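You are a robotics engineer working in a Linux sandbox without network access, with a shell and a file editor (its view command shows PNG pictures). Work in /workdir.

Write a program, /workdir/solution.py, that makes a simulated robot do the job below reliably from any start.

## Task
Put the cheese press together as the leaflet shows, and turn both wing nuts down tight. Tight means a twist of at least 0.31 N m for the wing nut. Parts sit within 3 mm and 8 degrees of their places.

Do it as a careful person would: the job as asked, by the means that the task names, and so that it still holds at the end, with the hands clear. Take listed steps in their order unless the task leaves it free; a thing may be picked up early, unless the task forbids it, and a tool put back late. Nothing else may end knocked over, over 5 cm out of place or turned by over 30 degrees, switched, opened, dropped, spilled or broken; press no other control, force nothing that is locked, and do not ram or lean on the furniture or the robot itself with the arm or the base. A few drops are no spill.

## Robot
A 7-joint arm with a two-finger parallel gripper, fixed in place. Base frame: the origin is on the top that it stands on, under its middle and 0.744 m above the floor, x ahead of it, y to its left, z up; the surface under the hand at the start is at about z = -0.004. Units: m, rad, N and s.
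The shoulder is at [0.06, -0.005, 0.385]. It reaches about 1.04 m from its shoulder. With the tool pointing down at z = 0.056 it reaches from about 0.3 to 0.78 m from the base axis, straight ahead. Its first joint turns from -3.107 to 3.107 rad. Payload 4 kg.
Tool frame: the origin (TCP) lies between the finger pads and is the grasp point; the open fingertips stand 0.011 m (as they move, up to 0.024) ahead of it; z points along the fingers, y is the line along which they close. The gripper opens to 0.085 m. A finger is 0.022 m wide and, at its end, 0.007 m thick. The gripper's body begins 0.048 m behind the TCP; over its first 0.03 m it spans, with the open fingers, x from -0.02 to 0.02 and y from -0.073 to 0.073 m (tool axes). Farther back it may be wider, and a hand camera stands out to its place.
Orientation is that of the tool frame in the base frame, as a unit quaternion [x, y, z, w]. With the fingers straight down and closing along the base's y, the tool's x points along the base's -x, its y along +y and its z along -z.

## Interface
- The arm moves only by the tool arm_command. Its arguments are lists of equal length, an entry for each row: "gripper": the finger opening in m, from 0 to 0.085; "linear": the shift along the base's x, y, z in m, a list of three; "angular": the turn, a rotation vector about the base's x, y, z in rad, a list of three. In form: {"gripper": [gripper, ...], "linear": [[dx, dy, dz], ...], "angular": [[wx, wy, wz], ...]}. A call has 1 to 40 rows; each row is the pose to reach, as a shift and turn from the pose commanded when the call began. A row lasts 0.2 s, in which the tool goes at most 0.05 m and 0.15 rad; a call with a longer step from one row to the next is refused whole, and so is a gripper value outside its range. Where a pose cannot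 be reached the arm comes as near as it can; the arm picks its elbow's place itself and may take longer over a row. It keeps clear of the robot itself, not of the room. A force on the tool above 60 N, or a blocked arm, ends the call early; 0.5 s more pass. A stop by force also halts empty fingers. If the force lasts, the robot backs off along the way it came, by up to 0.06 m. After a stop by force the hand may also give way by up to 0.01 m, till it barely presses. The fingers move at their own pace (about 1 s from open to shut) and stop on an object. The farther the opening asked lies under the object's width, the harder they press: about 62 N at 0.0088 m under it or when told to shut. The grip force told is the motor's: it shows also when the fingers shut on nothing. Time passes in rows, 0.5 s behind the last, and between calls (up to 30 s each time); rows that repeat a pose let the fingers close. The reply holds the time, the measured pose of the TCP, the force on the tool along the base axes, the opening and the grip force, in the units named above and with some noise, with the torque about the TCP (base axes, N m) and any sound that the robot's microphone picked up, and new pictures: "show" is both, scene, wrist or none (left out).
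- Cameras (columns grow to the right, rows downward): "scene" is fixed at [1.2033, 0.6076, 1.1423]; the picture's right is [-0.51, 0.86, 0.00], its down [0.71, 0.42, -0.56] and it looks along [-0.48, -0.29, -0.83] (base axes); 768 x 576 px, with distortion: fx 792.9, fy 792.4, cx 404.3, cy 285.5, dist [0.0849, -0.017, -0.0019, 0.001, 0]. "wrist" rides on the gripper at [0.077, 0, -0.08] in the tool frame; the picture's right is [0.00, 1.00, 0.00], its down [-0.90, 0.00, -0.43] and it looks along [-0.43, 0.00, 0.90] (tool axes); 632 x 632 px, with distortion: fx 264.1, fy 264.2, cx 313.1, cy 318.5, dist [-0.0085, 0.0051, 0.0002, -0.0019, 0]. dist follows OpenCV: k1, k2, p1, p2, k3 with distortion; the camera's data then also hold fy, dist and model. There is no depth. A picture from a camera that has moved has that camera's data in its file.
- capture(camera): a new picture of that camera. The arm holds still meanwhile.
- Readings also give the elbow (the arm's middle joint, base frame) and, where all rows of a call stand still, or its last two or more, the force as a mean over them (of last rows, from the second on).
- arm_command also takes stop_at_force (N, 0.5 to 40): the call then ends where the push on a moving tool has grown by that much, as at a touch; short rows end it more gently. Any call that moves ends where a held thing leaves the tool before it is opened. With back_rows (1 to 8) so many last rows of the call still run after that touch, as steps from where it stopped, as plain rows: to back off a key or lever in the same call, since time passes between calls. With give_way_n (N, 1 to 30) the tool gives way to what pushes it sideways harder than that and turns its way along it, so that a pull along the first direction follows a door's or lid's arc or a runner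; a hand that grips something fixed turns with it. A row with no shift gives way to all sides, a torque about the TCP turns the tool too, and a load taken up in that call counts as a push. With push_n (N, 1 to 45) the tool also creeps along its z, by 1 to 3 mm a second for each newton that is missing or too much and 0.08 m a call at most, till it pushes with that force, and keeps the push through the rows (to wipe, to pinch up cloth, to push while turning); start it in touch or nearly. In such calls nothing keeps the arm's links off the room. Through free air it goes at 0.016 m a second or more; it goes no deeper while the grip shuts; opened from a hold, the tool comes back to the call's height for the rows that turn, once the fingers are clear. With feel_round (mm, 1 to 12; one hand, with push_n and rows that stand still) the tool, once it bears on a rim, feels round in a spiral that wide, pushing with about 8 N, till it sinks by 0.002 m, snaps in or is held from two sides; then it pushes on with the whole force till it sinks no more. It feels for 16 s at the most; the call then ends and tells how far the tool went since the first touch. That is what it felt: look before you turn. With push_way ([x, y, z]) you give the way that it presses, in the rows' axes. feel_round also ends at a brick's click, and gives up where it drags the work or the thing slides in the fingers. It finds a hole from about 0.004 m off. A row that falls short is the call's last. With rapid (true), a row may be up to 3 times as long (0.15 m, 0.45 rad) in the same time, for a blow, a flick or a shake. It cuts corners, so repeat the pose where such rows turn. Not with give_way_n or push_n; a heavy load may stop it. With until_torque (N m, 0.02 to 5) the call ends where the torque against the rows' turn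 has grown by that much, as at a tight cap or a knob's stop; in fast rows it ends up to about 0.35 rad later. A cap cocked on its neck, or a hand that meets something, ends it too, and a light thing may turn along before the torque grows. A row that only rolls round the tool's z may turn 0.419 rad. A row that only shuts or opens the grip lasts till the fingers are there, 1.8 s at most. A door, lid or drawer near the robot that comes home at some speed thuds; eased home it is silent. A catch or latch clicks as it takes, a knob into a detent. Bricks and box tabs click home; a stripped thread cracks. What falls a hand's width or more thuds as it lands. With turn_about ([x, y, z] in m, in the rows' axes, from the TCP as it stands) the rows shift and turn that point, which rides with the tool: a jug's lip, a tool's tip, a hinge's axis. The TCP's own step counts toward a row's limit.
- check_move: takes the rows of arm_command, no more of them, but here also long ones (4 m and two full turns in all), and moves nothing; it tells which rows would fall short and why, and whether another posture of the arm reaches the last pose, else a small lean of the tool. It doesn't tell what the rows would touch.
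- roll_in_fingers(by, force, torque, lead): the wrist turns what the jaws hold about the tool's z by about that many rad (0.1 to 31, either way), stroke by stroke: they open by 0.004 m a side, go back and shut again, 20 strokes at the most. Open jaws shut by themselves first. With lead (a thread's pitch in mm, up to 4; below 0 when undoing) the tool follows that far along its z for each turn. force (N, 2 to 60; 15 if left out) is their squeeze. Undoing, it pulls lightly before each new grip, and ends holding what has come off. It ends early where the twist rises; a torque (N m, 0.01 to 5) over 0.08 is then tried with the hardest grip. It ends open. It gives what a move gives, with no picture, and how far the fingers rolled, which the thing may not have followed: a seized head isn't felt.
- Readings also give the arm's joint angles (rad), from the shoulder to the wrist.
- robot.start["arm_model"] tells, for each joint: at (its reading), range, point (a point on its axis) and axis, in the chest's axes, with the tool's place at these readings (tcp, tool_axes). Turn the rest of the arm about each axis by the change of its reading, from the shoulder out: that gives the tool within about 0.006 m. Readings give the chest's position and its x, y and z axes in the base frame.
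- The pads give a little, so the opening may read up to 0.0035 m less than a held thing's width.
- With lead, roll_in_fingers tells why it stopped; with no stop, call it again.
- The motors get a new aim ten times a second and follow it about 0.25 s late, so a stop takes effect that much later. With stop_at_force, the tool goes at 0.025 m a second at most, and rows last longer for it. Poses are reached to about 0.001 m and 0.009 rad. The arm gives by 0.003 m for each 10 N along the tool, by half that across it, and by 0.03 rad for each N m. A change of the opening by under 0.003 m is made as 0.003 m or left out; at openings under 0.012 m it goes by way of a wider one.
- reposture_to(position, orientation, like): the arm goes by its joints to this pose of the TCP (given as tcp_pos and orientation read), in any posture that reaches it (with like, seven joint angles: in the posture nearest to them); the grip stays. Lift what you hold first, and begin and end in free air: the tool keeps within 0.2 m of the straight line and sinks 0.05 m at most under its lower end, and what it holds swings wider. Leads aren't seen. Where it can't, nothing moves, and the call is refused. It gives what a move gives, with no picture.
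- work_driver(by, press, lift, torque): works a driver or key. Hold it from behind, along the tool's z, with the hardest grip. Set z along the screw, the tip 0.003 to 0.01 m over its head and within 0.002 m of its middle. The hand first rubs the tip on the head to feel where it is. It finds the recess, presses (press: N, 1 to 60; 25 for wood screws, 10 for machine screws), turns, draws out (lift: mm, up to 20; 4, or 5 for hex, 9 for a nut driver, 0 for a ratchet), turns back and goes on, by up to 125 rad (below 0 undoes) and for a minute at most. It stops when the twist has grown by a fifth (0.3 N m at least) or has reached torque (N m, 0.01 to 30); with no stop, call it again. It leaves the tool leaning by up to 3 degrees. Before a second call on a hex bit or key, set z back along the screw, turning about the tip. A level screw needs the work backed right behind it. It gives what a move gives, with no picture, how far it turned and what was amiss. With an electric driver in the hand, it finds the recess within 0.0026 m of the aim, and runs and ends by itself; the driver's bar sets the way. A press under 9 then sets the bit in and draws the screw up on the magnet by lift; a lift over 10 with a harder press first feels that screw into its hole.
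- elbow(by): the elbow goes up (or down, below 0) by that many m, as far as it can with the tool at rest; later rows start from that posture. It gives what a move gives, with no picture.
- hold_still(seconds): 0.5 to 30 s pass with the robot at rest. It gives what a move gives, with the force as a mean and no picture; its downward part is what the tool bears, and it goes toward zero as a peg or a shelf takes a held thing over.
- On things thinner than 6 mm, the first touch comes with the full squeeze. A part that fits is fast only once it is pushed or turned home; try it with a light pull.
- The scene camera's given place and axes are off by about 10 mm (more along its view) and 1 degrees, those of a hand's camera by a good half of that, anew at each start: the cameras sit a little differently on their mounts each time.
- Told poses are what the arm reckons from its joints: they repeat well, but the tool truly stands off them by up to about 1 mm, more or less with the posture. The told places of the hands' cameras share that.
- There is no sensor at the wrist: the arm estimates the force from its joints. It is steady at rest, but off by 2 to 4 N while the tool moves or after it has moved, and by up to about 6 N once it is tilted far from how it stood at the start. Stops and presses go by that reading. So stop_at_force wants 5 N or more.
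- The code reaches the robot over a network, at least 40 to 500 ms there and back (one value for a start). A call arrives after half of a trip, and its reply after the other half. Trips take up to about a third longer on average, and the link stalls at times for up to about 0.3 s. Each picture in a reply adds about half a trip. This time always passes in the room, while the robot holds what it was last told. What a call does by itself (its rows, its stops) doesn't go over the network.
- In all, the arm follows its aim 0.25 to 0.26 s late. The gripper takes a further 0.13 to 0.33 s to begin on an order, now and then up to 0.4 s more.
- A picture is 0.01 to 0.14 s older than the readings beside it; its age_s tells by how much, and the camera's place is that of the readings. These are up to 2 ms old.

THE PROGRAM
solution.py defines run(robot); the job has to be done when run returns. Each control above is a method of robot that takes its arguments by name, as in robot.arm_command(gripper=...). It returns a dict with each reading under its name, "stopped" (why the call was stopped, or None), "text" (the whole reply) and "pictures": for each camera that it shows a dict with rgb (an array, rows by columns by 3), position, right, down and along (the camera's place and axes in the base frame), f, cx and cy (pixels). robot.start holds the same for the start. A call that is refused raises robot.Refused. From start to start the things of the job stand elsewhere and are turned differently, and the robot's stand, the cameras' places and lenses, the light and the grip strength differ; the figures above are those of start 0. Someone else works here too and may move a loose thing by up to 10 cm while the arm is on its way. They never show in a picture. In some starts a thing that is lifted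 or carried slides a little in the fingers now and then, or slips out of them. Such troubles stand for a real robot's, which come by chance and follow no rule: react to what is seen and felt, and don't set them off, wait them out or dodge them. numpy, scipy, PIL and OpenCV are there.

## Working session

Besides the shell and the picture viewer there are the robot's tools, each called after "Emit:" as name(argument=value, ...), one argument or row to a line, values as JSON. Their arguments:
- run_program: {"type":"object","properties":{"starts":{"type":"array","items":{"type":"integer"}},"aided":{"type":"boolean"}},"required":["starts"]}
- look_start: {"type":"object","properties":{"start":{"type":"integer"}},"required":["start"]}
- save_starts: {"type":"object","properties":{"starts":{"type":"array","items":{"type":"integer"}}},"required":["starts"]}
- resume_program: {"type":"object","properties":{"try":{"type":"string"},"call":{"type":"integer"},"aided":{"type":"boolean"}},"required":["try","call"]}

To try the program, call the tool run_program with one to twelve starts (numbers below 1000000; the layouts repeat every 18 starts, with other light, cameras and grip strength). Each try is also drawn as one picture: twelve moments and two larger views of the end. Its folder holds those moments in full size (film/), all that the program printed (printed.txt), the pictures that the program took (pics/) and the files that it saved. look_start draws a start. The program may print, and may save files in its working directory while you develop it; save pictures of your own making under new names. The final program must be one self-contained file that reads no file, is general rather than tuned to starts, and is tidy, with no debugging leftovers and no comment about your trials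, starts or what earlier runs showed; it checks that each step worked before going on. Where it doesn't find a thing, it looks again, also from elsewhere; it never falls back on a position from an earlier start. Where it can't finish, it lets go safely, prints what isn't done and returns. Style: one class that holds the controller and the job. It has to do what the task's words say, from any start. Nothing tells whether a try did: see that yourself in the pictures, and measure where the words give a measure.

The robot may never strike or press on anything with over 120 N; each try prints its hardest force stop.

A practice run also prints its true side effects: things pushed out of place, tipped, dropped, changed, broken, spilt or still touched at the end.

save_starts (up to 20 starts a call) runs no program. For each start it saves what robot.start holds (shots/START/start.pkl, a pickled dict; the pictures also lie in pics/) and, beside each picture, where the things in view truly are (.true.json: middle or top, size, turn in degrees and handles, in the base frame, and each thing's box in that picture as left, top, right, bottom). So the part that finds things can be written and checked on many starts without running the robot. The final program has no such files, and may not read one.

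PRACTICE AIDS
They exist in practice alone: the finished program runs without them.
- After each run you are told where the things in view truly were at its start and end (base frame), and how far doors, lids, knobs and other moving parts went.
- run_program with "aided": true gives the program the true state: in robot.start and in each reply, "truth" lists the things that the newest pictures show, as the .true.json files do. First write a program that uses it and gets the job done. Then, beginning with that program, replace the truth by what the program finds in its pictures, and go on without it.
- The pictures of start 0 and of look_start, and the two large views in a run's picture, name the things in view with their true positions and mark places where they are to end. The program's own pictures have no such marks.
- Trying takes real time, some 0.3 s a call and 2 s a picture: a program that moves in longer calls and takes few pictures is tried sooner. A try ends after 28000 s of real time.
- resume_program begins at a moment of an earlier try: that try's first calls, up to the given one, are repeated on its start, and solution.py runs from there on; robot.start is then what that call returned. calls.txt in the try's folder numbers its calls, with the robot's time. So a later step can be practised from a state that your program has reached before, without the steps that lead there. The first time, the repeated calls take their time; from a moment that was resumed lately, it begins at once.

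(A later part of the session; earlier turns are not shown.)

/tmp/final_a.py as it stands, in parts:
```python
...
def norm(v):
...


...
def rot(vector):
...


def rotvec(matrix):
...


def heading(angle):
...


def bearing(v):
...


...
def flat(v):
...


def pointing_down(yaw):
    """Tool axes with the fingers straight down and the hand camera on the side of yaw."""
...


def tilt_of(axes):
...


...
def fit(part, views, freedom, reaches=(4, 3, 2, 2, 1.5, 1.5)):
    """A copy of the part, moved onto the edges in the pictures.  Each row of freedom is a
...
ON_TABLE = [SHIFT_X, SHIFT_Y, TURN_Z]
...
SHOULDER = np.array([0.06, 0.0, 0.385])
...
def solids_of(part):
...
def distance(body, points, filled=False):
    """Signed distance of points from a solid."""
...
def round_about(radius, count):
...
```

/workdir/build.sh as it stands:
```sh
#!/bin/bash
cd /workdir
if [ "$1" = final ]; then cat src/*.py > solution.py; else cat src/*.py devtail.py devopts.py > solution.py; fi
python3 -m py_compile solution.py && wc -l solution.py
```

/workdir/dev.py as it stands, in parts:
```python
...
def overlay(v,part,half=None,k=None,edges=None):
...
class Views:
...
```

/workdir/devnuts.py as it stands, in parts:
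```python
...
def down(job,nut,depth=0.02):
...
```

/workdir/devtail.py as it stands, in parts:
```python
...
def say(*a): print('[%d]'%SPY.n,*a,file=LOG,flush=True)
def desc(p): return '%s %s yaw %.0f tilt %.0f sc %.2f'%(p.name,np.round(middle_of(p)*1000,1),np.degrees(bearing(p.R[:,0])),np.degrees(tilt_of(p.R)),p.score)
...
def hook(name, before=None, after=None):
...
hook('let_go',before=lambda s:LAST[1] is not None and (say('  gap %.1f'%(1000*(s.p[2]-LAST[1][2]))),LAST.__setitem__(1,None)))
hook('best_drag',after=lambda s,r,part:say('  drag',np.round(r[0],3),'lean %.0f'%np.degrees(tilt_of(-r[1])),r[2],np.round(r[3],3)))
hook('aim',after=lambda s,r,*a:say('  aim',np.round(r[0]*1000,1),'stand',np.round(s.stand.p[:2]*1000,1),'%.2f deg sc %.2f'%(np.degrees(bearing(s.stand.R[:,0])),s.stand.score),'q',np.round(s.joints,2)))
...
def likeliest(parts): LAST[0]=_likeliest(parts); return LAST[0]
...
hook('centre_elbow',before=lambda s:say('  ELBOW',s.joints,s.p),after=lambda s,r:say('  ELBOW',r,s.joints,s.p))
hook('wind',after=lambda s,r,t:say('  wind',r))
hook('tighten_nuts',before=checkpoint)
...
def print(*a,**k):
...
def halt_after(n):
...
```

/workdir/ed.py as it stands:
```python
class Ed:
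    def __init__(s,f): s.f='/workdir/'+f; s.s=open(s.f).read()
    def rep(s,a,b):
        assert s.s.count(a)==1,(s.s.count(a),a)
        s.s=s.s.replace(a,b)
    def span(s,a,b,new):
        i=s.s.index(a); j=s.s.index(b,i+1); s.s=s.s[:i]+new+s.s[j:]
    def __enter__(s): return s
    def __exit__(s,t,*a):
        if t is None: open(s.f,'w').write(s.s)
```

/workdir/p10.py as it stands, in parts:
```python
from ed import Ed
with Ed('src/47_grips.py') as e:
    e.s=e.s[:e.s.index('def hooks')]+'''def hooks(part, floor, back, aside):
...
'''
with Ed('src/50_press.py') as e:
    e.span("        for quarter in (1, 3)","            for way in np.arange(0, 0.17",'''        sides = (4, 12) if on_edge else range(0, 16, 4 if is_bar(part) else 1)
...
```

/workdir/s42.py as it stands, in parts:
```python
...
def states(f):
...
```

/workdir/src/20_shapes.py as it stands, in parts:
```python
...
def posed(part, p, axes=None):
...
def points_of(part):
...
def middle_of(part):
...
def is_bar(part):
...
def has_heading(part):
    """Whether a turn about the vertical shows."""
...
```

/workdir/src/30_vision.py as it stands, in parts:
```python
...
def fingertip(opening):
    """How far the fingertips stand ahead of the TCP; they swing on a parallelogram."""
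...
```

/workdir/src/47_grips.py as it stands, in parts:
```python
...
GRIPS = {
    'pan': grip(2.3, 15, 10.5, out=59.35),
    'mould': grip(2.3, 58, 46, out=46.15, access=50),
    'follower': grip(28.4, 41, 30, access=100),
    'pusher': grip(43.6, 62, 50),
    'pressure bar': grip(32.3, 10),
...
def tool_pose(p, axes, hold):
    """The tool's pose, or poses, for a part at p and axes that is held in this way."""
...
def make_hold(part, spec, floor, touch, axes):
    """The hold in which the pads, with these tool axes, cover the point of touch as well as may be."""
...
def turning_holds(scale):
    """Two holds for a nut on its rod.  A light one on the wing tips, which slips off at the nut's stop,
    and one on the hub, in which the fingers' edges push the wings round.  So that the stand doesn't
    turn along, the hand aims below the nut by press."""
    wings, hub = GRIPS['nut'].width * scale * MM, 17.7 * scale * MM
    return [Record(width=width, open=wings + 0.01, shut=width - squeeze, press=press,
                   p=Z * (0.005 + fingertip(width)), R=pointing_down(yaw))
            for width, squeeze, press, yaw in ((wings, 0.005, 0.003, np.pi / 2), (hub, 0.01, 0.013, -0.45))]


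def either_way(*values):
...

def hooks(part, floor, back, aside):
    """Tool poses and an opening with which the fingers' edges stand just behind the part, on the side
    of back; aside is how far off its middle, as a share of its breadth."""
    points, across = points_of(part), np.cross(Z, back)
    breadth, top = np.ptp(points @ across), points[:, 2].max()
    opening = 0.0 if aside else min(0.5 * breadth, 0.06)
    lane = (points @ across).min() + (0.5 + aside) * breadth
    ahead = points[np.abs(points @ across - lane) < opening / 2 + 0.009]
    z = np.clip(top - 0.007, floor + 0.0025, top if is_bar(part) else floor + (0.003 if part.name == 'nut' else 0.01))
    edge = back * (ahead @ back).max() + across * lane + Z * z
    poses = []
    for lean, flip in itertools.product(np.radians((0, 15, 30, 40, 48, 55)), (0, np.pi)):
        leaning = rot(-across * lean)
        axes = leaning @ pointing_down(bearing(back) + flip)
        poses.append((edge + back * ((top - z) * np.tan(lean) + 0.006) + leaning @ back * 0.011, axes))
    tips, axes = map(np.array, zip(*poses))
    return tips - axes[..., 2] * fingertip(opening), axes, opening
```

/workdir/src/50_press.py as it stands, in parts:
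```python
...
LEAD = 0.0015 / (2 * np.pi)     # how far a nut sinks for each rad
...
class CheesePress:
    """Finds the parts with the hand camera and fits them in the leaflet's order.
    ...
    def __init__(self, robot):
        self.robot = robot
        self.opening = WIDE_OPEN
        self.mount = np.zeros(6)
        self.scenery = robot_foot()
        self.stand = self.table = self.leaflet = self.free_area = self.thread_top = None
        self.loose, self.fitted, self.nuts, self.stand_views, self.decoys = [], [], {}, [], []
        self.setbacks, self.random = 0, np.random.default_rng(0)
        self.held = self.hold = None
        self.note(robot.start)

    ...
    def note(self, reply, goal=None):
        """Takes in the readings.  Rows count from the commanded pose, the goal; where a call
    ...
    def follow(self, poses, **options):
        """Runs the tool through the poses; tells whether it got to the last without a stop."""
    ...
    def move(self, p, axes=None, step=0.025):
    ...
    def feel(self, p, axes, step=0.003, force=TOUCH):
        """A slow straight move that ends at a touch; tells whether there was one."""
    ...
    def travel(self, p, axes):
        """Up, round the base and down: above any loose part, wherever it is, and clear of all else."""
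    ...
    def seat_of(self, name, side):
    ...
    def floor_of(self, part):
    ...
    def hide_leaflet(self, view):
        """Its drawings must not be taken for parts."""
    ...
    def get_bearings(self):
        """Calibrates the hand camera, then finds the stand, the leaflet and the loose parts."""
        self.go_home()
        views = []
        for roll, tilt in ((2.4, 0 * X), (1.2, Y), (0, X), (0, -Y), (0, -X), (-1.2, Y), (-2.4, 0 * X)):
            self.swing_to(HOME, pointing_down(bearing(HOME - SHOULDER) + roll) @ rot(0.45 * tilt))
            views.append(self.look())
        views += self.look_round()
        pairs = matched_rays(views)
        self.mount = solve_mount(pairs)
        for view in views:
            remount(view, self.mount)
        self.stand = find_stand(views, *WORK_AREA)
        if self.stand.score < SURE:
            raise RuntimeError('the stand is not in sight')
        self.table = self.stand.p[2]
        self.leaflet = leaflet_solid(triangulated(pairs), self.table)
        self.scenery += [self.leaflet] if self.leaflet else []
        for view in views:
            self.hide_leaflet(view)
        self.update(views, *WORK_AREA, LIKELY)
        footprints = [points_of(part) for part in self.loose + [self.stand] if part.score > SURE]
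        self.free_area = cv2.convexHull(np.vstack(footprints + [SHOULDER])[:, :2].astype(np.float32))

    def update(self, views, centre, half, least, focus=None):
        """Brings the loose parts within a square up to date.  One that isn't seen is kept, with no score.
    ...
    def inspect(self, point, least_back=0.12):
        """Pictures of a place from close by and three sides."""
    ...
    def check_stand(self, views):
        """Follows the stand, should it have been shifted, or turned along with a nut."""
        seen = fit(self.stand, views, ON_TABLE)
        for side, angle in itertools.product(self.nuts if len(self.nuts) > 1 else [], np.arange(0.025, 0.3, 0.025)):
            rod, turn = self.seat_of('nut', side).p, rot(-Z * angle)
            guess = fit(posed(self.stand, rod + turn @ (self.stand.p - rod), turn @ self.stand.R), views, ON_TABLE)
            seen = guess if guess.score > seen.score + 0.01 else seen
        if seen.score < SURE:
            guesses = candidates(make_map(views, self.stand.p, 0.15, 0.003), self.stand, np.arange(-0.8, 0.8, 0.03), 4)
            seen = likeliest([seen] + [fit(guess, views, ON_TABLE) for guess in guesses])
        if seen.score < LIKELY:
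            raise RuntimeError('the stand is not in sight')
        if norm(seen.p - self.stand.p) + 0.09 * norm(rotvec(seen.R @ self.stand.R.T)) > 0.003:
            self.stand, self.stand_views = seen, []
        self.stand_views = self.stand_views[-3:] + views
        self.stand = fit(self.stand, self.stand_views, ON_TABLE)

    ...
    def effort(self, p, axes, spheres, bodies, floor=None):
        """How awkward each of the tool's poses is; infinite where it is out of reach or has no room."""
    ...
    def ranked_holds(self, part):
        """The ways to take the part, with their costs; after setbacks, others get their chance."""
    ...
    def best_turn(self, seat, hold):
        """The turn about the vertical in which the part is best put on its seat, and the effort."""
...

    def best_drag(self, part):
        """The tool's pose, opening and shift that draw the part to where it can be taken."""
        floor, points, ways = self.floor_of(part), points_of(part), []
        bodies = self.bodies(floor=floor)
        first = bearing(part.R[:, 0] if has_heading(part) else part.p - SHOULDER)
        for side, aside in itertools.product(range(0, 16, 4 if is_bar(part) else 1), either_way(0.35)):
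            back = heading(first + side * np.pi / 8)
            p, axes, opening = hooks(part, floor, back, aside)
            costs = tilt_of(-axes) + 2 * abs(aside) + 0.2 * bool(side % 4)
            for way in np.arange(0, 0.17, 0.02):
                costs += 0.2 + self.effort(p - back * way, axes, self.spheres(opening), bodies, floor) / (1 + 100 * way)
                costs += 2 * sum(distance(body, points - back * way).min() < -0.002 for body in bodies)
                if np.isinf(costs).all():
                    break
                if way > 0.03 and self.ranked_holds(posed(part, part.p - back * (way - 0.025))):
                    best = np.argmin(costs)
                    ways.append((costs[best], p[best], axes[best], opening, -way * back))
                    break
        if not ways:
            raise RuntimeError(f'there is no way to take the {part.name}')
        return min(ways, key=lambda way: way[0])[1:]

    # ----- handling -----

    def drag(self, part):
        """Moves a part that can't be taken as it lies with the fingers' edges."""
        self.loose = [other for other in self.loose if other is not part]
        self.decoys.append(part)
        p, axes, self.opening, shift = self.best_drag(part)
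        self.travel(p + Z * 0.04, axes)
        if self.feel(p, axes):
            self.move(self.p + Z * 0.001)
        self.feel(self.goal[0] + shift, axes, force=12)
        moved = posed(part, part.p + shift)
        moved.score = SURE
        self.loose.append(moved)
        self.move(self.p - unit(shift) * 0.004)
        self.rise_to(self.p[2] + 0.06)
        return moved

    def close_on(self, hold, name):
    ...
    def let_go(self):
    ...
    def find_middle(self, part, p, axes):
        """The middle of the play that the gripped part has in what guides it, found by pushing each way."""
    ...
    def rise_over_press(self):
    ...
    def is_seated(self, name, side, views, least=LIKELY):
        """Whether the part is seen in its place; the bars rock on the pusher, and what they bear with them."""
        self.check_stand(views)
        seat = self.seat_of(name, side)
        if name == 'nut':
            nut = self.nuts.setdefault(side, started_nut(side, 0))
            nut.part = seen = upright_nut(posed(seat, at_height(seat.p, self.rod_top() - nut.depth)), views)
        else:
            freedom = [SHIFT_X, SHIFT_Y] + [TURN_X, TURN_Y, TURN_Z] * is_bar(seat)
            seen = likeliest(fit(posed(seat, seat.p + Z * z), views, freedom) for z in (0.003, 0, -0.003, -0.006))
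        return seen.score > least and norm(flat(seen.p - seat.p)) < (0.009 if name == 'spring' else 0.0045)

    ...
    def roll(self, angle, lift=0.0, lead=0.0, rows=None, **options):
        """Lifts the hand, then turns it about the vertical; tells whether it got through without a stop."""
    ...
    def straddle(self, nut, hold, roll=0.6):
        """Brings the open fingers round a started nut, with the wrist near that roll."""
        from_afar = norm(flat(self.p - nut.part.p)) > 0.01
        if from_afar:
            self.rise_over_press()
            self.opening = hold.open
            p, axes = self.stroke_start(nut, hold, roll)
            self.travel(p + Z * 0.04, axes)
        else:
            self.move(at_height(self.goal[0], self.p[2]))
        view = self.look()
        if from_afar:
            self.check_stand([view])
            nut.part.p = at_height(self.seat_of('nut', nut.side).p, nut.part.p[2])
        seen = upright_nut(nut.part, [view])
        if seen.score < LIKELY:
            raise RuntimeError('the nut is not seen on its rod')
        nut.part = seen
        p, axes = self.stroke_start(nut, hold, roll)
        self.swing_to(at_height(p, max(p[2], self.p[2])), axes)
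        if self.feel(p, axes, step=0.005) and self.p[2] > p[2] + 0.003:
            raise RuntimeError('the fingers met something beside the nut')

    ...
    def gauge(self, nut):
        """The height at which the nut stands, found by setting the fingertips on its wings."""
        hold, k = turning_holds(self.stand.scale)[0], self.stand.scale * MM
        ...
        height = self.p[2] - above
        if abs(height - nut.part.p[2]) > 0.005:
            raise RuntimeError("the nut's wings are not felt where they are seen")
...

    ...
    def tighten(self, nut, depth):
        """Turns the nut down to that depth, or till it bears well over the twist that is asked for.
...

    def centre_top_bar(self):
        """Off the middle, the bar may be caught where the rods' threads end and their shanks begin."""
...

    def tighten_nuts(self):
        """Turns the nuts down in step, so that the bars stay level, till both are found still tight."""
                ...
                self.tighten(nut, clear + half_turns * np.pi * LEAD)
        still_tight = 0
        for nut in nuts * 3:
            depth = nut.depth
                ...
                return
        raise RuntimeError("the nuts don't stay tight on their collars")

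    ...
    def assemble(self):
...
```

```bash
cd /workdir && cat > s43.py <<'EOF'
from dev import *
import re
for d in sorted(glob.glob('runs/061_*')):
    S=pickle.load(open(d+'/states.pkl','rb')); V={v['n']:v for v in pickle.load(open(d+'/views.pkl','rb'))}
    rows=[]
    for l in open(d+'/log.txt'):
        m=re.match(r'\[(\d+)\]   straddle nut \[(.*?)\]',l)
        if not m: continue
        n=max(k for k in V if k<int(m[1])); s=pickle.loads(S[n]); c=np.array(m[2].split(),float)/1000
        if not s['thread_top']: continue
        nut=min(s['nuts'].values(),key=lambda u:norm(u.part.p-c))
        z=s['thread_top']-nut.depth+0.01135*s['stand'].scale
        p,R=V[n]['tool']; cam=p+R@[0.077,0,-0.08]
        adj=lambda b:cam+(c-cam)*(z-b-cam[2])/(c[2]-cam[2])
        rows.append((nut.side,*c[:2],c[2]-z,*adj(0)[:2],*adj(0.001)[:2],*adj(0.002)[:2],*adj(0.003)[:2]))
    rows=np.array(rows)
    for side in (1,-1):
        r=rows[rows[:,0]==side][:,1:]*1000
        print(d[5:],side,len(r),'mean',np.round(r[:,:5].mean(0),1),'dz sd %.1f'%r[:,2].std(),'scatter free %.2f'%norm(r[:,:2].std(0)),'fixed',[round(norm(r[:,i:i+2].std(0)),2) for i in (3,5,7,9)])
EOF
python3 s43.py | sed 's/np.float64//g'
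```

```text
061_start132 1 15 mean [495.8 222.9   0.8 495.5 222.5] dz sd 0.8 scatter free 0.68 fixed [(0.47), (0.86), (1.29), (1.75)]
061_start132 -1 8 mean [313.6 214.3   0.1 313.6 214.2] dz sd 0.6 scatter free 0.55 fixed [(0.52), (1.03), (1.6), (2.17)]
061_start133 1 6 mean [ 486.5 -107.7   -3.2  487.5 -107. ] dz sd 1.1 scatter free 1.48 fixed [(0.41), (0.48), (0.94), (1.47)]
061_start133 -1 6 mean [ 627.5 -233.    -2.5  628.5 -232.9] dz sd 0.7 scatter free 0.97 fixed [(0.34), (0.42), (0.82), (1.27)]
061_start134 1 11 mean [477.7 120.4  -2.7 478.3 121.6] dz sd 1.3 scatter free 4.56 fixed [(4.4), (4.43), (4.49), (4.58)]
061_start134 -1 15 mean [297.4 116.4  -1.2 297.2 116.5] dz sd 2.0 scatter free 15.76 fixed [(15.83), (15.88), (15.95), (16.05)]
061_start135 1 8 mean [423.3 144.4  -1.5 424.  144.3] dz sd 0.6 scatter free 0.73 fixed [(0.36), (0.47), (0.93), (1.44)]
061_start135 -1 8 mean [280.2  20.3  -1.2 280.8  20.3] dz sd 1.0 scatter free 1.38 fixed [(0.52), (0.85), (1.28), (1.74)]
```

```bash
cd /workdir && cat > /tmp/e3.py <<'EOF'
from ed import Ed
with Ed('src/47_grips.py') as e:
    e.rep("p=Z * (0.005 + fingertip(width))","p=Z * (0.004 + fingertip(width))")
with Ed('src/50_press.py') as e:
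    e.rep("        self.stand = self.table = self.leaflet = self.free_area = self.thread_top = None\n",
          "        self.stand = self.stand_at_first = self.table = self.leaflet = self.free_area = self.thread_top = None\n")
    e.rep("        self.table = self.stand.p[2]\n","        self.stand_at_first, self.table = self.stand, self.stand.p[2]\n")
    e.rep('''        """Brings the open fingers round a started nut, with the wrist near that roll."""''',
          '''        """Brings the open fingers round a started nut, with the wrist near that roll.
        The picture tells the way to the nut; once that is gauged, its depth tells best how far off it is."""''')
    e.rep("""        nut.part = seen
        p, axes = self.stroke_start""","""        ray, rise = middle_of(seen) - view.p, (self.thread_top or np.inf) - nut.depth - seen.p[2]
        nut.part = posed(seen, seen.p + ray * rise / ray[2]) if abs(rise) < 0.006 else seen
        p, axes = self.stroke_start""")
    e.rep("if abs(height - nut.part.p[2]) > 0.005:","if abs(height - nut.part.p[2]) > 0.007:")
    e.span("    def centre_top_bar","    def tighten_nuts",'''    def grip_top_bar(self):
        """Grips the fitted bar by its middle; gives the bar and the tool's pose."""
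        bar = self.seat_of('top bar', 0)
        hold = make_hold(bar, GRIPS[bar.name], bar.p[2] - 0.004, middle_of(bar), pointing_down(bearing(bar.R[:, 0])))
        p, axes = tool_pose(bar.p, rot(Z * self.best_turn(bar, hold)[0]) @ bar.R, hold)
        self.rise_over_press()
        self.opening = hold.open
        self.travel(p + Z * 0.03, axes)
        if self.feel(p, axes) and self.p[2] > p[2] + 0.003:
            raise RuntimeError('the fingers met something beside the top bar')
        self.close_on(hold, bar.name)
        return bar, p, axes

    def centre_top_bar(self):
        """Off the middle, the bar may be caught where the rods' threads end and their shanks begin."""
        bar, p, axes = self.grip_top_bar()
        self.follow([self.find_middle(bar, p - Z * 0.002, axes)] * 2)
        self.let_go()

    def keep_stand_in_place(self):
        """On a slippery table the stand goes along with the nuts; then it is slid back to where it stood."""
        self.rise_over_press()
        self.check_stand(self.inspect(middle_of(self.seat_of('top bar', 0))))
        first = self.stand_at_first
        turn = first.R @ self.stand.R.T
        if norm(rotvec(turn)) > 0.25 or norm(first.p - self.stand.p) > 0.025:
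            _, p, axes = self.grip_top_bar()
            self.feel(first.p + turn @ (p - self.stand.p), turn @ axes, step=0.001, force=15)
            turn = rot(Z * rotvec(self.R @ axes.T)[2])
            self.stand = posed(self.stand, self.stand.p + flat(self.p - p), turn @ self.stand.R)
            self.stand_views = []
            self.let_go()

''')
EOF
PYTHONPATH=. python3 /tmp/e3.py; grep -n "def fit" -A32 src/30_vision.py | head -60
```

```text
216:def fit(part, views, freedom, reaches=(4, 3, 2, 2, 1.5, 1.5)):
217-    """A copy of the part, moved onto the edges in the pictures.  Each row of freedom is a
218-    motion that it may make: shift (3), turn about its origin (3) and change of scale (1)."""
219-    part = Record(**vars(part))
220-    freedom = np.array(freedom, float).reshape(-1, 7)
221-    for reach in reaches:
222-        slopes, misses = [], []
223-        for view in views:
224-            found = edge_offsets(view, part, reach)
225-            if found is None:
226-                continue
227-            points, normal, offset, strength = found
228-            uv, arm = project(view, points), points - part.p
229-            pull = np.column_stack([np.sum((project(view, points + 1e-5 * axis) - uv) * normal, 1) * 1e5
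230-                                    for axis in (X, Y, Z)])
231-            weight = strength / np.sqrt(1 + (2.5 * offset / reach) ** 2)
232-            slopes.append(np.column_stack([pull, np.cross(arm, pull), np.sum(pull * arm, 1)]) * weight[:, None])
233-            misses.append(offset * weight)
234-        if not slopes:
235-            break
236-        slope = np.vstack(slopes) @ freedom.T
237-        damping = np.diag(freedom ** 2 @ ([1 / 0.003 ** 2] * 3 + [1 / 0.1 ** 2] * 3 + [1 / 0.02 ** 2]))
238-        move = np.linalg.solve(slope.T @ slope + damping, slope.T @ np.concatenate(misses)) @ freedom
239-        part.p, part.R, part.scale = part.p + move[:3], rot(move[3:6]) @ part.R, part.scale * (1 + move[6])
240-    part.score = support(part, views)
241-    return part
242-
243-
244-def support(part, views):
245-    """How well the pictures bear out the part's edges, from 0 to 1."""
246-    found = [f for f in (edge_offsets(view, part, 1.5) for view in views) if f is not None]
247-    if sum(len(f[2]) for f in found) < 12:
248-        return 0.0
```

```bash
cd /workdir && cat > s44.py <<'EOF'
from dev import *
d='runs/061_start134'
S=pickle.load(open(d+'/states.pkl','rb')); V={v['n']:v for v in pickle.load(open(d+'/views.pkl','rb'))}
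ims=[]
for n in (587,612,627,947):
    job=CheesePress.__new__(CheesePress); vars(job).update(pickle.loads(S[n])); v=V[n]
    view=load_view(d,v) if 'load_view' in globals() else None
    print(n,view is None)
EOF
python3 s44.py; sed -n 20,60p dev.py; sed -n 1,75p src/30_vision.py
```

```text
587 True
612 True
627 True
947 True
def truth_of(L):
    out=[]
    for r in L:
        for o in r.get('truth',[]):
            if not any(o['name']==t['name'] and norm(np.array(o['centre'])-t['centre'])<0.01 for t in out): out.append(o)
    return out
class Views:
    def __init__(s,d):
        s.d=d; s.r={r['n']:r for r in pickle.load(open(f'/workdir/runs/{d}/views.pkl','rb'))}; s.m=list(s.r.values())[-1]['mount']
    def __iter__(s): return iter(s.r)
    def __contains__(s,n): return n in s.r
    def who(s,n): return s.r[n]['who']
    def __getitem__(s,n):
        r=s.r[n]; v=Record(rgb=cv2.imread(f'/workdir/runs/{s.d}/v%04d.png'%n)[:,:,::-1].copy(),K=r['K'],told=r['told'],tool=r['tool'],opening=r['opening'],info=Record(**r))
        remount(v,s.m); return v
load_views=Views


# ---------------------------------------------------------------------------------------------
# Pictures from the hand camera
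# ---------------------------------------------------------------------------------------------

def fingertip(opening):
    """How far the fingertips stand ahead of the TCP; they swing on a parallelogram."""
    return np.sqrt(0.0568 ** 2 - (opening / 2 - 0.00544) ** 2) - 0.0325


def told_pose(picture):
    axes = np.array([picture['right'], picture['down'], picture['along']], float).T
    return np.array(picture['position'], float), Rotation.from_matrix(axes).as_matrix()


def make_view(picture, tool, opening, mount):
    """An undistorted picture with its camera; tool is the TCP's (position, axes)."""
    matrix = np.array([[picture['f'], 0, picture['cx']],
                       [0, picture.get('fy', picture['f']), picture['cy']], [0, 0, 1.0]])
    rgb = picture['rgb']
    maps = cv2.initUndistortRectifyMap(matrix, np.array(picture.get('dist', [0.0] * 5), float), None,
                                       matrix, rgb.shape[1::-1], cv2.CV_32FC1)
    rgb = cv2.remap(rgb, *maps, cv2.INTER_CUBIC, borderMode=cv2.BORDER_REPLICATE)
    view = Record(rgb=rgb, K=matrix, told=told_pose(picture), tool=tool, opening=opening)
    remount(view, mount)
    return view


def mounted(told, mount):
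    """The camera's pose: the told one, corrected by a shift and a turn in its own axes."""
    return told[0] + told[1] @ mount[:3], told[1] @ rot(mount[3:])


def remount(view, mount):
    view.p, view.R = mounted(view.told, mount)
    view.free = beside_gripper(view)
    view.cache, view.screens = {}, []


def beside_gripper(view):
    """Mask of the pixels that the gripper doesn't cover."""
    p, axes = view.tool
    half, tip = view.opening / 2, fingertip(view.opening)
    pad = [(0.0115, half - 0.0007, tip + 0.0007), (0.0115, half + 0.009, tip + 0.0007),
           (0.0115, half - 0.0007, tip - 0.04), (0.0115, half + 0.016, tip - 0.04)]
    links = [(0.02, half + 0.002, tip - 0.037), (0.02, half + 0.03, tip - 0.037),
             (0.02, 0.076, tip - 0.075), (0.02, 0.004, -0.06), (0.02, 0.076, -0.09)]
    body = [(0.032, 0.04, -0.047), (0.032, -0.04, -0.047), (0.04, 0.04, -0.1), (0.04, -0.04, -0.1)]
    mask = np.zeros(view.rgb.shape[:2], np.uint8)
    mask[3:-3, 3:-3] = 1
    for corners, side in itertools.product((pad, links, body), (1, -1)):
        points = np.vstack([np.array(corners) * [front, side, 1] for front in (1, -1)])
        hull = cv2.convexHull(project(view, p + points @ axes.T).round().astype(np.int32))
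        cv2.fillConvexPoly(mask, hull, 0)
    return cv2.erode(mask, np.ones((3, 3), np.uint8))


def hide(view, points):
    """Takes what the points enclose out of the view's usable pixels."""
    ahead = points[(points - view.p) @ view.R[:, 2] > 0.005]
    if len(ahead):
        hull = cv2.convexHull(project(view, ahead).round().astype(np.int32))
        cv2.fillConvexPoly(view.free, hull, 0)
        cv2.polylines(view.free, [hull], True, 0, 7)


def project(view, points):
    c = (points - view.p) @ view.R
    return c[..., :2] / np.maximum(c[..., 2:], 0.005) * view.K.diagonal()[:2] + view.K[:2, 2]


def sample(image, uv):
    """Bilinear samples at a 2-d array of pixel positions."""
    uv = uv.astype(np.float32)
```

```bash
cd /workdir && cat > s44.py <<'EOF'
from dev import *
d='061_start134'
S=pickle.load(open('runs/'+d+'/states.pkl','rb')); V=Views(d)
ims=[]
for n in (587,612,627,947):
    job=CheesePress.__new__(CheesePress); vars(job).update(pickle.loads(S[n])); view=V[n]
    view.screens = [body for step in job.fitted if step[0] != 'nut' for body in solids_of(job.seat_of(*step))]
    job.hide_leaflet(view)
    a=fit(job.stand,[view],ON_TABLE)
    b=likeliest(fit(posed(job.stand,job.stand.p+s),[view],ON_TABLE) for s in round_about(0.006,6))
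    c=fit(job.stand,[view],ON_TABLE,(12,10,8,6,4,3,2,2,1.5))
    print(n,job.stand.p,[(x.p[:2],round(x.score,2)) for x in (a,b,c)])
    ims.append(overlay(view,b))
cv2.imwrite('/tmp/o.png',np.hstack([cv2.resize(i,(320,320)) for i in ims]))
EOF
python3 s44.py
```

```text
587 [ 0.3812  0.1169 -0.0023] [(array([0.381 , 0.1165]), 0.46), (array([0.3827, 0.1119]), 0.32), (array([0.381 , 0.1166]), 0.46)]
612 [ 0.3811  0.1168 -0.0023] [(array([0.3828, 0.1165]), 0.4), (array([0.3857, 0.1164]), 0.32), (array([0.3829, 0.1167]), 0.41)]
627 [ 0.3811  0.1165 -0.0023] [(array([0.3809, 0.1156]), 0.28), (array([0.3868, 0.1153]), 0.44), (array([0.3832, 0.1162]), 0.29)]
947 [ 0.3881  0.1143 -0.0023] [(array([0.3877, 0.1147]), 0.15), (array([0.3825, 0.116 ]), 0.17), (array([0.3875, 0.1136]), 0.18)]
```

```bash
cd /workdir && cat > /tmp/e4.py <<'EOF'
from ed import Ed
with Ed('src/50_press.py') as e:
    e.rep("""            seen = likeliest([seen] + [fit(guess""","""            guesses += [posed(seen, seen.p + shift) for shift in round_about(0.005, 6) + round_about(0.01, 12)]
            seen = likeliest([seen] + [fit(guess""")
    e.span("    def keep_stand_in_place","    def tighten_nuts",'''    def has_stand_strayed(self):
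        """On a slippery table the stand goes along with the nuts."""
        self.rise_over_press()
        self.check_stand(self.inspect(middle_of(self.seat_of('top bar', 0))))
        first = self.stand_at_first
        return norm(rotvec(first.R @ self.stand.R.T)) > 0.3 or norm(first.p - self.stand.p) > 0.03

    def slide_stand_back(self):
        first = self.stand_at_first
        _, p, axes = self.grip_top_bar()
        self.feel(p + first.p - self.stand.p, first.R @ self.stand.R.T @ axes, step=0.001, force=15)
        turn = rot(Z * rotvec(self.R @ axes.T)[2])
        self.stand, self.stand_views = posed(self.stand, self.stand.p + flat(self.p - p), turn @ self.stand.R), []
        self.let_go()

''')
    e.span("        still_tight = 0\n","        raise RuntimeError(\"the nuts don't stay",'''        still_tight, may_slide = 0, True
        for nut in nuts * 5:
            depth = nut.depth
            self.tighten(nut, depth + 0.002)
            still_tight = still_tight + 1 if clear < nut.depth < depth + 0.6 * LEAD else 0
            if still_tight == 2 and may_slide and self.has_stand_strayed():
                self.slide_stand_back()
                still_tight, may_slide = 0, False
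            if still_tight == 2:
                self.rise_over_press()
                return
''')
with Ed('devtail.py') as e:
    e.rep("hook('wind'","hook('has_stand_strayed',after=lambda s,r:say('  strayed',r,desc(s.stand),desc(s.stand_at_first)))\nhook('slide_stand_back',after=lambda s,r:say('  slid',desc(s.stand)))\nhook('wind'")
EOF
PYTHONPATH=. python3 /tmp/e4.py; cat > devopts.py <<'EOF'
def tr(job,tag):
    T=job.robot.capture(camera='wrist')['truth']
    print(tag,[(o['name'],o['centre'],o['yaw'],o['tilt']) for o in T if o['name'] in ('wing nut','top bar','cheese press stand')])
def load(job,d,n):
    vars(job).update(pickle.loads(pickle.load(open('/workdir/runs/%s/states.pkl'%d,'rb'))[n])); job.note(job.robot.start)
def main(job):
    load(job,'057_start124',514)
    job.rise_over_press()
    job.stand_at_first=posed(job.stand,job.stand.p+[0.04,0.04,0],rot(Z*0.6)@job.stand.R)
    tr(job,'before')
    print(job.has_stand_strayed())
    job.slide_stand_back()
    job.rise_over_press()
    tr(job,'after')
    for nut in job.nuts.values():
        job.straddle(nut,turning_holds(job.stand.scale)[0])
    job.rise_over_press()
EOF
./build.sh
```

```text
2043 solution.py
```

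Emit:
resume_program(
  try="057_start124",
  call=527,
  aided=true,
)

```text
start 124: the program ran to its end; ended at 1382 s after 32 calls; force stops 0; side effects: none; picture: runs/062_start124/film.png
truly, at the start (base frame, m): cheese press stand middle [0.305, 0.261, 0.09], turned -137.0 degrees; whey pan middle [0.42, 0.431, 0.001], turned -137.0 degrees; cheese mould middle [0.507, 0.338, 0.025], turned 47.0 degrees; follower disc middle [0.589, 0.425, 0.016], turned -137.0 degrees; pusher block middle [0.471, 0.536, 0.033], turned -135.0 degrees; pressure bar middle [0.743, 0.408, 0.0], turned -58.0 degrees; top bar middle [0.604, 0.304, -0.004], turned -139.0 degrees; coil spring middle [0.542, 0.496, 0.01], turned 170.0 degrees; thrust collar middle [0.522, 0.575, -0.005], turned 79.0 degrees; coil spring middle [0.645, 0.395, 0.01], turned -47.0 degrees; thrust collar middle [0.42, 0.431, -0.001], turned 133.0 degrees; wing nut middle [0.609, 0.361, 0.002], turned 43.0 degrees; wing nut middle [0.617, 0.518, -0.002], turned 25.0 degrees
truly, at the end (base frame, m): cheese press stand middle [0.346, 0.299, 0.09], turned -104.0 degrees; whey pan middle [0.346, 0.298, 0.029], turned -122.0 degrees; cheese mould middle [0.346, 0.299, 0.057], turned 107.0 degrees; follower disc middle [0.346, 0.299, 0.052], turned -1.0 degrees; pusher block middle [0.346, 0.299, 0.077], turned -73.0 degrees; pressure bar middle [0.346, 0.299, 0.117], turned 76.0 degrees; top bar middle [0.346, 0.3, 0.168], turned -103.0 degrees; coil spring middle [0.367, 0.384, 0.144], turned -160.0 degrees; thrust collar middle [0.325, 0.214, 0.177], turned 51.0 degrees; coil spring middle [0.325, 0.214, 0.145], turned -29.0 degrees; thrust collar middle [0.366,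 0.385, 0.176], turned 175.0 degrees; wing nut middle [0.367, 0.385, 0.194], turned -78.0 degrees; wing nut middle [0.324, 0.214, 0.193], turned 93.0 degrees; cheese press leaflet middle [0.52, 0.042, 0.115], turned -137.0 degrees
before [('cheese press stand', [0.305, 0.261, 0.09], -137.0, 0), ('top bar', [0.306, 0.261, 0.167], -137.0, 0), ('wing nut', [0.37, 0.321, 0.194], -111.0, 0), ('wing nut', [0.241, 0.2, 0.193], 60.0, 0)]
True
after [('cheese press stand', [0.346, 0.299, 0.09], -104.0, 0), ('top bar', [0.346, 0.3, 0.168], -103.0, 1), ('wing nut', [0.367, 0.385, 0.194], -78.0, 0), ('wing nut', [0.324, 0.214, 0.193], 93.0, 0)]
```

```bash
cd /workdir && cat > /tmp/e5.py <<'EOF'
from ed import Ed
with Ed('src/47_grips.py') as e:
    i=e.s.index("def hooks")
    e.s=e.s[:i]+'''def rake(edge, back, overhang, opening, lift, cost):
    """Tool poses at several leans, with the fingers' edges a little beyond a point, on the side of back.
    They reach over something that is overhang higher, and rise by lift from where they touch down."""
    poses = []
    for lean, flip in itertools.product(np.radians((0, 15, 30, 40, 48, 55)), (0, np.pi)):
        leaning = rot(np.cross(back, Z) * lean)
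        axes = leaning @ pointing_down(bearing(back) + flip)
        poses.append((edge + back * (overhang * np.tan(lean) + 0.006) + leaning @ back * 0.011, axes))
    tips, axes = map(np.array, zip(*poses))
    return Record(p=tips - axes[..., 2] * fingertip(opening), R=axes, opening=opening, lift=lift, cost=cost)


def rakes(part, floor, back):
    """Ways to draw the part away from the side of back: by hooking it there, or by pressing on its top."""
    points, across = points_of(part), np.cross(Z, back)
    breadth, top = np.ptp(points @ across), points[:, 2].max()
    z = np.clip(top - 0.007, floor + 0.0025, top if is_bar(part) else floor + (0.003 if part.name == 'nut' else 0.01))
    for aside in either_way(0.35):
        opening = 0.0 if aside else min(0.5 * breadth, 0.06)
        lane = (points @ across).min() + (0.5 + aside) * breadth
        ahead = points[np.abs(points @ across - lane) < opening / 2 + 0.009]
        yield rake(back * (ahead @ back).max() + across * lane + Z * z, back, top - z, opening, 0.001, 2 * abs(aside))
    if part.name in ('nut', 'spring', 'collar'):
        crest = points[points[:, 2] > top - 0.003].mean(0)
        yield rake(crest - back * 0.005 - Z * 0.006, back, 0, 0.0, -0.002, 6)
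'''
with Ed('src/50_press.py') as e:
    e.span("    def best_drag","    # ----- handling",'''    def best_drag(self, part):
        """The tool's pose, opening, lift and shift that draw the part to where it can be taken."""
        floor, points, ways = self.floor_of(part), points_of(part), []
        bodies = self.bodies(floor=floor)
        first = bearing(part.R[:, 0] if has_heading(part) else part.p - SHOULDER)
        for side in range(0, 16, 4 if is_bar(part) else 1):
            back = heading(first + side * np.pi / 8)
            for hand in rakes(part, floor, back):
                costs, spheres = tilt_of(-hand.R) + hand.cost + 0.2 * bool(side % 4), self.spheres(hand.opening)
                for way in np.arange(0, 0.17, 0.02):
                    costs += 0.2 + self.effort(hand.p - back * way, hand.R, spheres, bodies, floor) / (1 + 100 * way)
                    costs += 2 * sum(distance(body, points - back * way).min() < -0.002 for body in bodies)
                    if np.isinf(costs).all():
                        break
                    if way > 0.03 and self.ranked_holds(posed(part, part.p - back * (way - 0.025))):
                        best = np.argmin(costs)
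                        ways.append((costs[best], hand.p[best], hand.R[best], hand.opening, hand.lift, -way * back))
                        break
        if not ways:
            raise RuntimeError(f'there is no way to take the {part.name}')
        return min(ways, key=lambda way: way[0])[1:]

''')
    e.rep("p, axes, self.opening, shift = self.best_drag(part)","p, axes, self.opening, lift, shift = self.best_drag(part)")
    e.rep("""            self.move(self.p + Z * 0.001)
        self.feel(self.goal[0] + shift""","""            self.follow([(self.p + Z * lift, axes)] * 2)
        self.feel(self.goal[0] + shift""")
with Ed('devtail.py') as e:
    e.rep("r[2],np.round(r[3],3))","r[2],r[3],np.round(r[4],3))")
EOF
PYTHONPATH=. python3 /tmp/e5.py; for n in nut spring collar; do python3 s42.py $n 160 | head -12; done
```

```text
{'hold': 87, 'drag': 35, 'none': 6}
[72. 28.] ('043_start113', array([0.343, 0.006, 0.035]), array([ 0.415,  0.027, -0.005]), 97)
[-109.   36.] ('057_start124', array([0.202, 0.214, 0.033]), array([ 0.304,  0.261, -0.008]), 97)
[92. 15.] ('043_start113', array([0.324, 0.021, 0.035]), array([ 0.415,  0.027, -0.005]), 97)
[-96. -28.] ('043_start111', array([0.293, 0.048, 0.035]), array([ 0.392,  0.077, -0.008]), 97)
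[-104.   23.] ('043_start112', array([0.216, 0.16 , 0.038]), array([ 0.313,  0.208, -0.003]), 119)
[-76.  -6.] ('043_start115', array([ 0.621, -0.218,  0.037]), array([ 0.557, -0.169, -0.005]), 119)
{'hold': 88, 'drag': 41, 'none': 7}
[-91.  -9.] ('043_start111', array([0.297, 0.067, 0.035]), array([ 0.391,  0.077, -0.008]), 90)
[ 93. -12.] ('057_start126', array([0.533, 0.217, 0.039]), array([ 0.441,  0.228, -0.002]), 90)
[-95. -20.] ('057_start129', array([0.294, 0.056, 0.036]), array([ 0.392,  0.077, -0.007]), 90)
[-88. -20.] ('043_start115', array([ 0.64 , -0.214,  0.039]), array([ 0.557, -0.169, -0.005]), 90)
[-80.  -9.] ('043_start108', array([0.363, 0.219, 0.038]), array([ 0.443,  0.228, -0.003]), 90)
[-89.  37.] ('057_start124', array([0.216, 0.227, 0.033]), array([ 0.305,  0.261, -0.008]), 90)
[84. 10.] ('043_start108', array([0.526, 0.239, 0.038]), array([ 0.443,  0.228, -0.003]), 90)
{'hold': 107, 'drag': 18, 'none': 3}
[ 71. -21.] ('057_start128', array([0.417, 0.148, 0.034]), array([ 0.357,  0.108, -0.002]), 0)
[-97.  23.] ('057_start125', array([0.251, 0.148, 0.037]), array([0.33 , 0.209, 0.   ]), 0)
[ 63. -34.] ('043_start108', array([0.506, 0.195, 0.034]), array([ 0.443,  0.228, -0.003]), 0)
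```

```bash
cd /workdir && cat > devopts.py <<'EOF'
RESUME=('057_start128',532)
halt_after(3)
def main(job):
    job.stand_at_first=job.stand; job.setbacks=0
    job.assemble()
EOF
./build.sh; sed -n '530,534p' runs/057_start128/calls.txt | cut -c1-150
```

```text
2039 solution.py
530 1609.9 s capture
531 1614.9 s arm_command
532 1615.3 s capture
533 1648.2 s arm_command
534 1648.7 s capture
```

Emit:
resume_program(
  try="057_start128",
  call=532,
  aided=true,
)

```text
start 128: the program ran to its end; ended at 3149 s after 546 calls; force stops 0; side effects: none; picture: runs/063_start128/film.png
truly, at the start (base frame, m): cheese press stand middle [0.358, 0.109, 0.095], turned -130.0 degrees; whey pan middle [0.452, 0.291, 0.006], turned 140.0 degrees; cheese mould middle [0.563, 0.121, 0.03], turned 50.0 degrees; follower disc middle [0.621, 0.306, 0.021], turned -130.0 degrees; pusher block middle [0.496, 0.403, 0.038], turned -46.0 degrees; pressure bar middle [0.648, 0.407, 0.005], turned 142.0 degrees; top bar middle [0.727, 0.239, 0.001], turned 34.0 degrees; coil spring middle [0.572, 0.209, 0.015], turned -146.0 degrees; thrust collar middle [0.572, 0.364, 0.001], turned 132.0 degrees; coil spring middle [0.541, 0.429, 0.015], turned -121.0 degrees; thrust collar middle [0.452, 0.291, 0.005], turned 140.0 degrees; wing nut middle [0.648, 0.244, 0.008], turned 50.0 degrees; wing nut middle [0.506, 0.19, 0.004], turned -14.0 degrees; cheese press leaflet middle [0.592, -0.087, 0.129], turned -130.0 degrees
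truly, at the end (base frame, m): cheese press stand middle [0.367, 0.106, 0.095], turned -133.0 degrees; whey pan middle [0.367, 0.107, 0.034], turned 127.0 degrees; cheese mould middle [0.367, 0.108, 0.062], turned 127.0 degrees; follower disc middle [0.366, 0.107, 0.056], turned -111.0 degrees; pusher block middle [0.367, 0.107, 0.081], turned -74.0 degrees; pressure bar middle [0.367, 0.106, 0.122], turned -133.0 degrees; top bar middle [0.367, 0.106, 0.171], turned 48.0 degrees; coil spring middle [0.426, 0.171, 0.148], turned -161.0 degrees; thrust collar middle [0.307, 0.041, 0.18], turned 162.0 degrees; coil spring middle [0.307, 0.041, 0.149], turned -151.0 degrees; thrust collar middle [0.426, 0.171, 0.18], turned -176.0 degrees; wing nut middle [0.427, 0.171, 0.195], turned -44.0 degrees; wing nut middle [0.308, 0.042, 0.196], turned 61.0 degrees; cheese press leaflet middle [0.592, -0.087, 0.129], turned -130.0 degrees
Setback: the nut is not in sight.
The press is put together, and both wing nuts are tight.
```

```bash
cd /workdir; cut -c1-150 runs/063_start128/log.txt | sed -e 's/ q \[.*//'
```

```text
[532] ===== ('nut', -1) t 0
[538] found nut [441.1 127.3  37.4] yaw 140 tilt 119 sc 0.51 (err [-0.9  0.3  0.4] yaw 141 tilt 119)
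[538]   drag [0.439 0.122 0.07 ] lean 30 0.0 -0.002 [ 0.031 -0.025 -0.   ]
[569] SURVEY [('nut', 0.33)]
[592] SURVEY [('nut', 0.31)]
[615] SURVEY [('nut', 0.31)]
[615] >>> Setback: the nut is not in sight.
[615] RECOVER t 1904.0
[634] SURVEY [('nut', 0.41)]
[640]   seated False sc 0.22 [ 2.7 -8.7  5. ] (err [-112.1 -135.7   -2.4] yaw 26 tilt 0)
[640] ===== ('nut', -1) t 2001.2
[646] found nut [451.4 123.4  38.1] yaw 148 tilt 97 sc 0.48 (err [ 0.4 -0.6  0.1] yaw 145 tilt 97)
[646]   pick direct False lean -15 skew 0 yaw -32 p [-4.9 18.5  7.1]
[657]   held w 20.5 (18.5) hold [-5.7 17.4  7.2]
[657]   set down nut [567.2 207.8   5.9] yaw -135 tilt 97 sc 0.00
[659]   gap 1.5
[668]    ! {'heard': 'thud'}
[683] SURVEY [('nut', 0.45)]
[689] found nut [555.6 221.7   5.9] yaw -13 tilt 97 sc 0.47 (err [-0.4 -0.3  0.9] yaw 167 tilt 97)
[689]   pick direct True lean 30 skew -0 yaw 77 p [-0.  18.4 19.8]
[703]   held w 43.3 (42.9) hold [-0.  17.1 19.9]
[703]   set down nut [523.1 220.4  11.9] yaw -23 tilt 27 sc 0.00
[708]   gap 0.7
[718] found nut [525.7 225.6   9.1] yaw 158 tilt 0 sc 0.44 (err [-0.3 -0.4  1.1] yaw 158 tilt 0)
[718]   pick direct True lean 0 skew 0 yaw 68 p [ 0.   0.  26.9]
[725]   held w 42.9 (42.9) hold [ 0.  -0.4 27.3]
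[727]   aim [307.8  41.5 214.9] stand [363.9 108.9] 50.49 deg sc 0.49
[730]   aim [307.9  41.5 214.9] stand [364.  108.9] 50.50 deg sc 0.50
[735]   pull True z 218.8
[739]   seated True sc 0.49 [-0.9  1.1  2. ] (err [ 0.1 -0.6 -2.4] yaw 10 tilt 0)
[744]   straddle nut [307.2  42.5 200.7] yaw 9 tilt 0 sc 0.50 (err [-0.8  0.5 -0.3] yaw 10 tilt 0)
[750]   gauged -1 counted 1.98 by table 4.22 centre z 200.47
[755]   straddle nut [419.  177.2 201.3] yaw 24 tilt 0 sc 0.53 (err [-1.   0.2  0.3] yaw 26 tilt 0)
[761]   gauged 1 counted 1.98 by table 4.42 centre z 200.27
[771]   middle at z 191.8 [-0.04  0.64] -2.0
[778]   straddle nut [307.8  41.1 200.5] yaw 11 tilt 0 sc 0.00 (err [-0.2 -0.9 -0.5] yaw 10 tilt 0)
[793]   nut -1 at -2.15 free
[798]   straddle nut [419.6 176.6 200.3] yaw 25 tilt 0 sc 0.00 (err [-0.4 -0.4 -0.7] yaw 26 tilt 0)
[818]   nut 1 at -1.40 free
[823]   straddle nut [308.7  41.  198.3] yaw 38 tilt 0 sc 0.00 (err [ 0.7 -1.  -0.7] yaw -140 tilt 0)
[833]   nut -1 at -0.65 free
[838]   straddle nut [418.9 176.8 197.6] yaw 104 tilt 0 sc 0.00 (err [-1.1 -0.2 -1.4] yaw 104 tilt 0)
[853]   nut 1 at 0.10 free
[859]   straddle nut [308.4  40.5 196.8] yaw 40 tilt 0 sc 0.00 (err [-0.6 -0.5 -1.2] yaw -141 tilt 0)
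[869]   nut -1 at 0.85 free
[874]   straddle nut [418.3 176.8 196.1] yaw 104 tilt 0 sc 0.00 (err [-1.7 -0.2 -0.9] yaw 105 tilt 0)
[889]   nut 1 at 1.60 free
[894]   straddle nut [308.5  40.7 195.3] yaw 41 tilt 0 sc 0.00 (err [-0.5 -0.3 -0.7] yaw -140 tilt 0)
[898]   stroke True depth 7.55 w 0.0429
[904]   straddle nut [308.7  42.1 194.7] yaw 71 tilt 0 sc 0.00 (err [-1.3  0.1 -1.3] yaw 65 tilt 0)
[911]   stroke True depth 7.57 w 0.0179
[954]   wind False
[963]   nut -1 at 1.52 twist 0.47
[969]   straddle nut [425.8 171.1 194.6] yaw 102 tilt 0 sc 0.00 (err [-1.2  0.1 -1.4] yaw 102 tilt 0)
[978]   stroke True depth 8.24 w 0.0429
[983]   straddle nut [426.1 169.9 194. ] yaw 140 tilt 0 sc 0.00 (err [-0.9 -1.1 -1. ] yaw -39 tilt 0)
[990]   stroke True depth 8.26 w 0.0175
[999]   wind True
[1008]   nut 1 at 2.21 twist 0.49
[1013]   straddle nut [307.5  41.1 194.7] yaw 61 tilt 0 sc 0.00 (err [-1.5 -0.9 -1.3] yaw 61 tilt 0)
[1020]   stroke True depth 7.57 w 0.0179
[1030]   wind True
[1039]   nut -1 at 1.52 twist 0.51
[1045]   straddle nut [426.5 170.  194. ] yaw 136 tilt 0 sc 0.00 (err [-0.5 -1.  -1. ] yaw -44 tilt 0)
[1052]   stroke True depth 8.26 w 0.0175
[1062]   wind True
[1071]   nut 1 at 2.21 twist 0.46
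[1078]   strayed False stand [367.  105.6  14.2] yaw 48 tilt 0 sc 0.44 stand [363.5 109.2  14.2] yaw 51 tilt 0 sc 0.44
[1078] >>> The press is put together, and both wing nuts are tight.
[1078] end t 3147.7 real 2398
```

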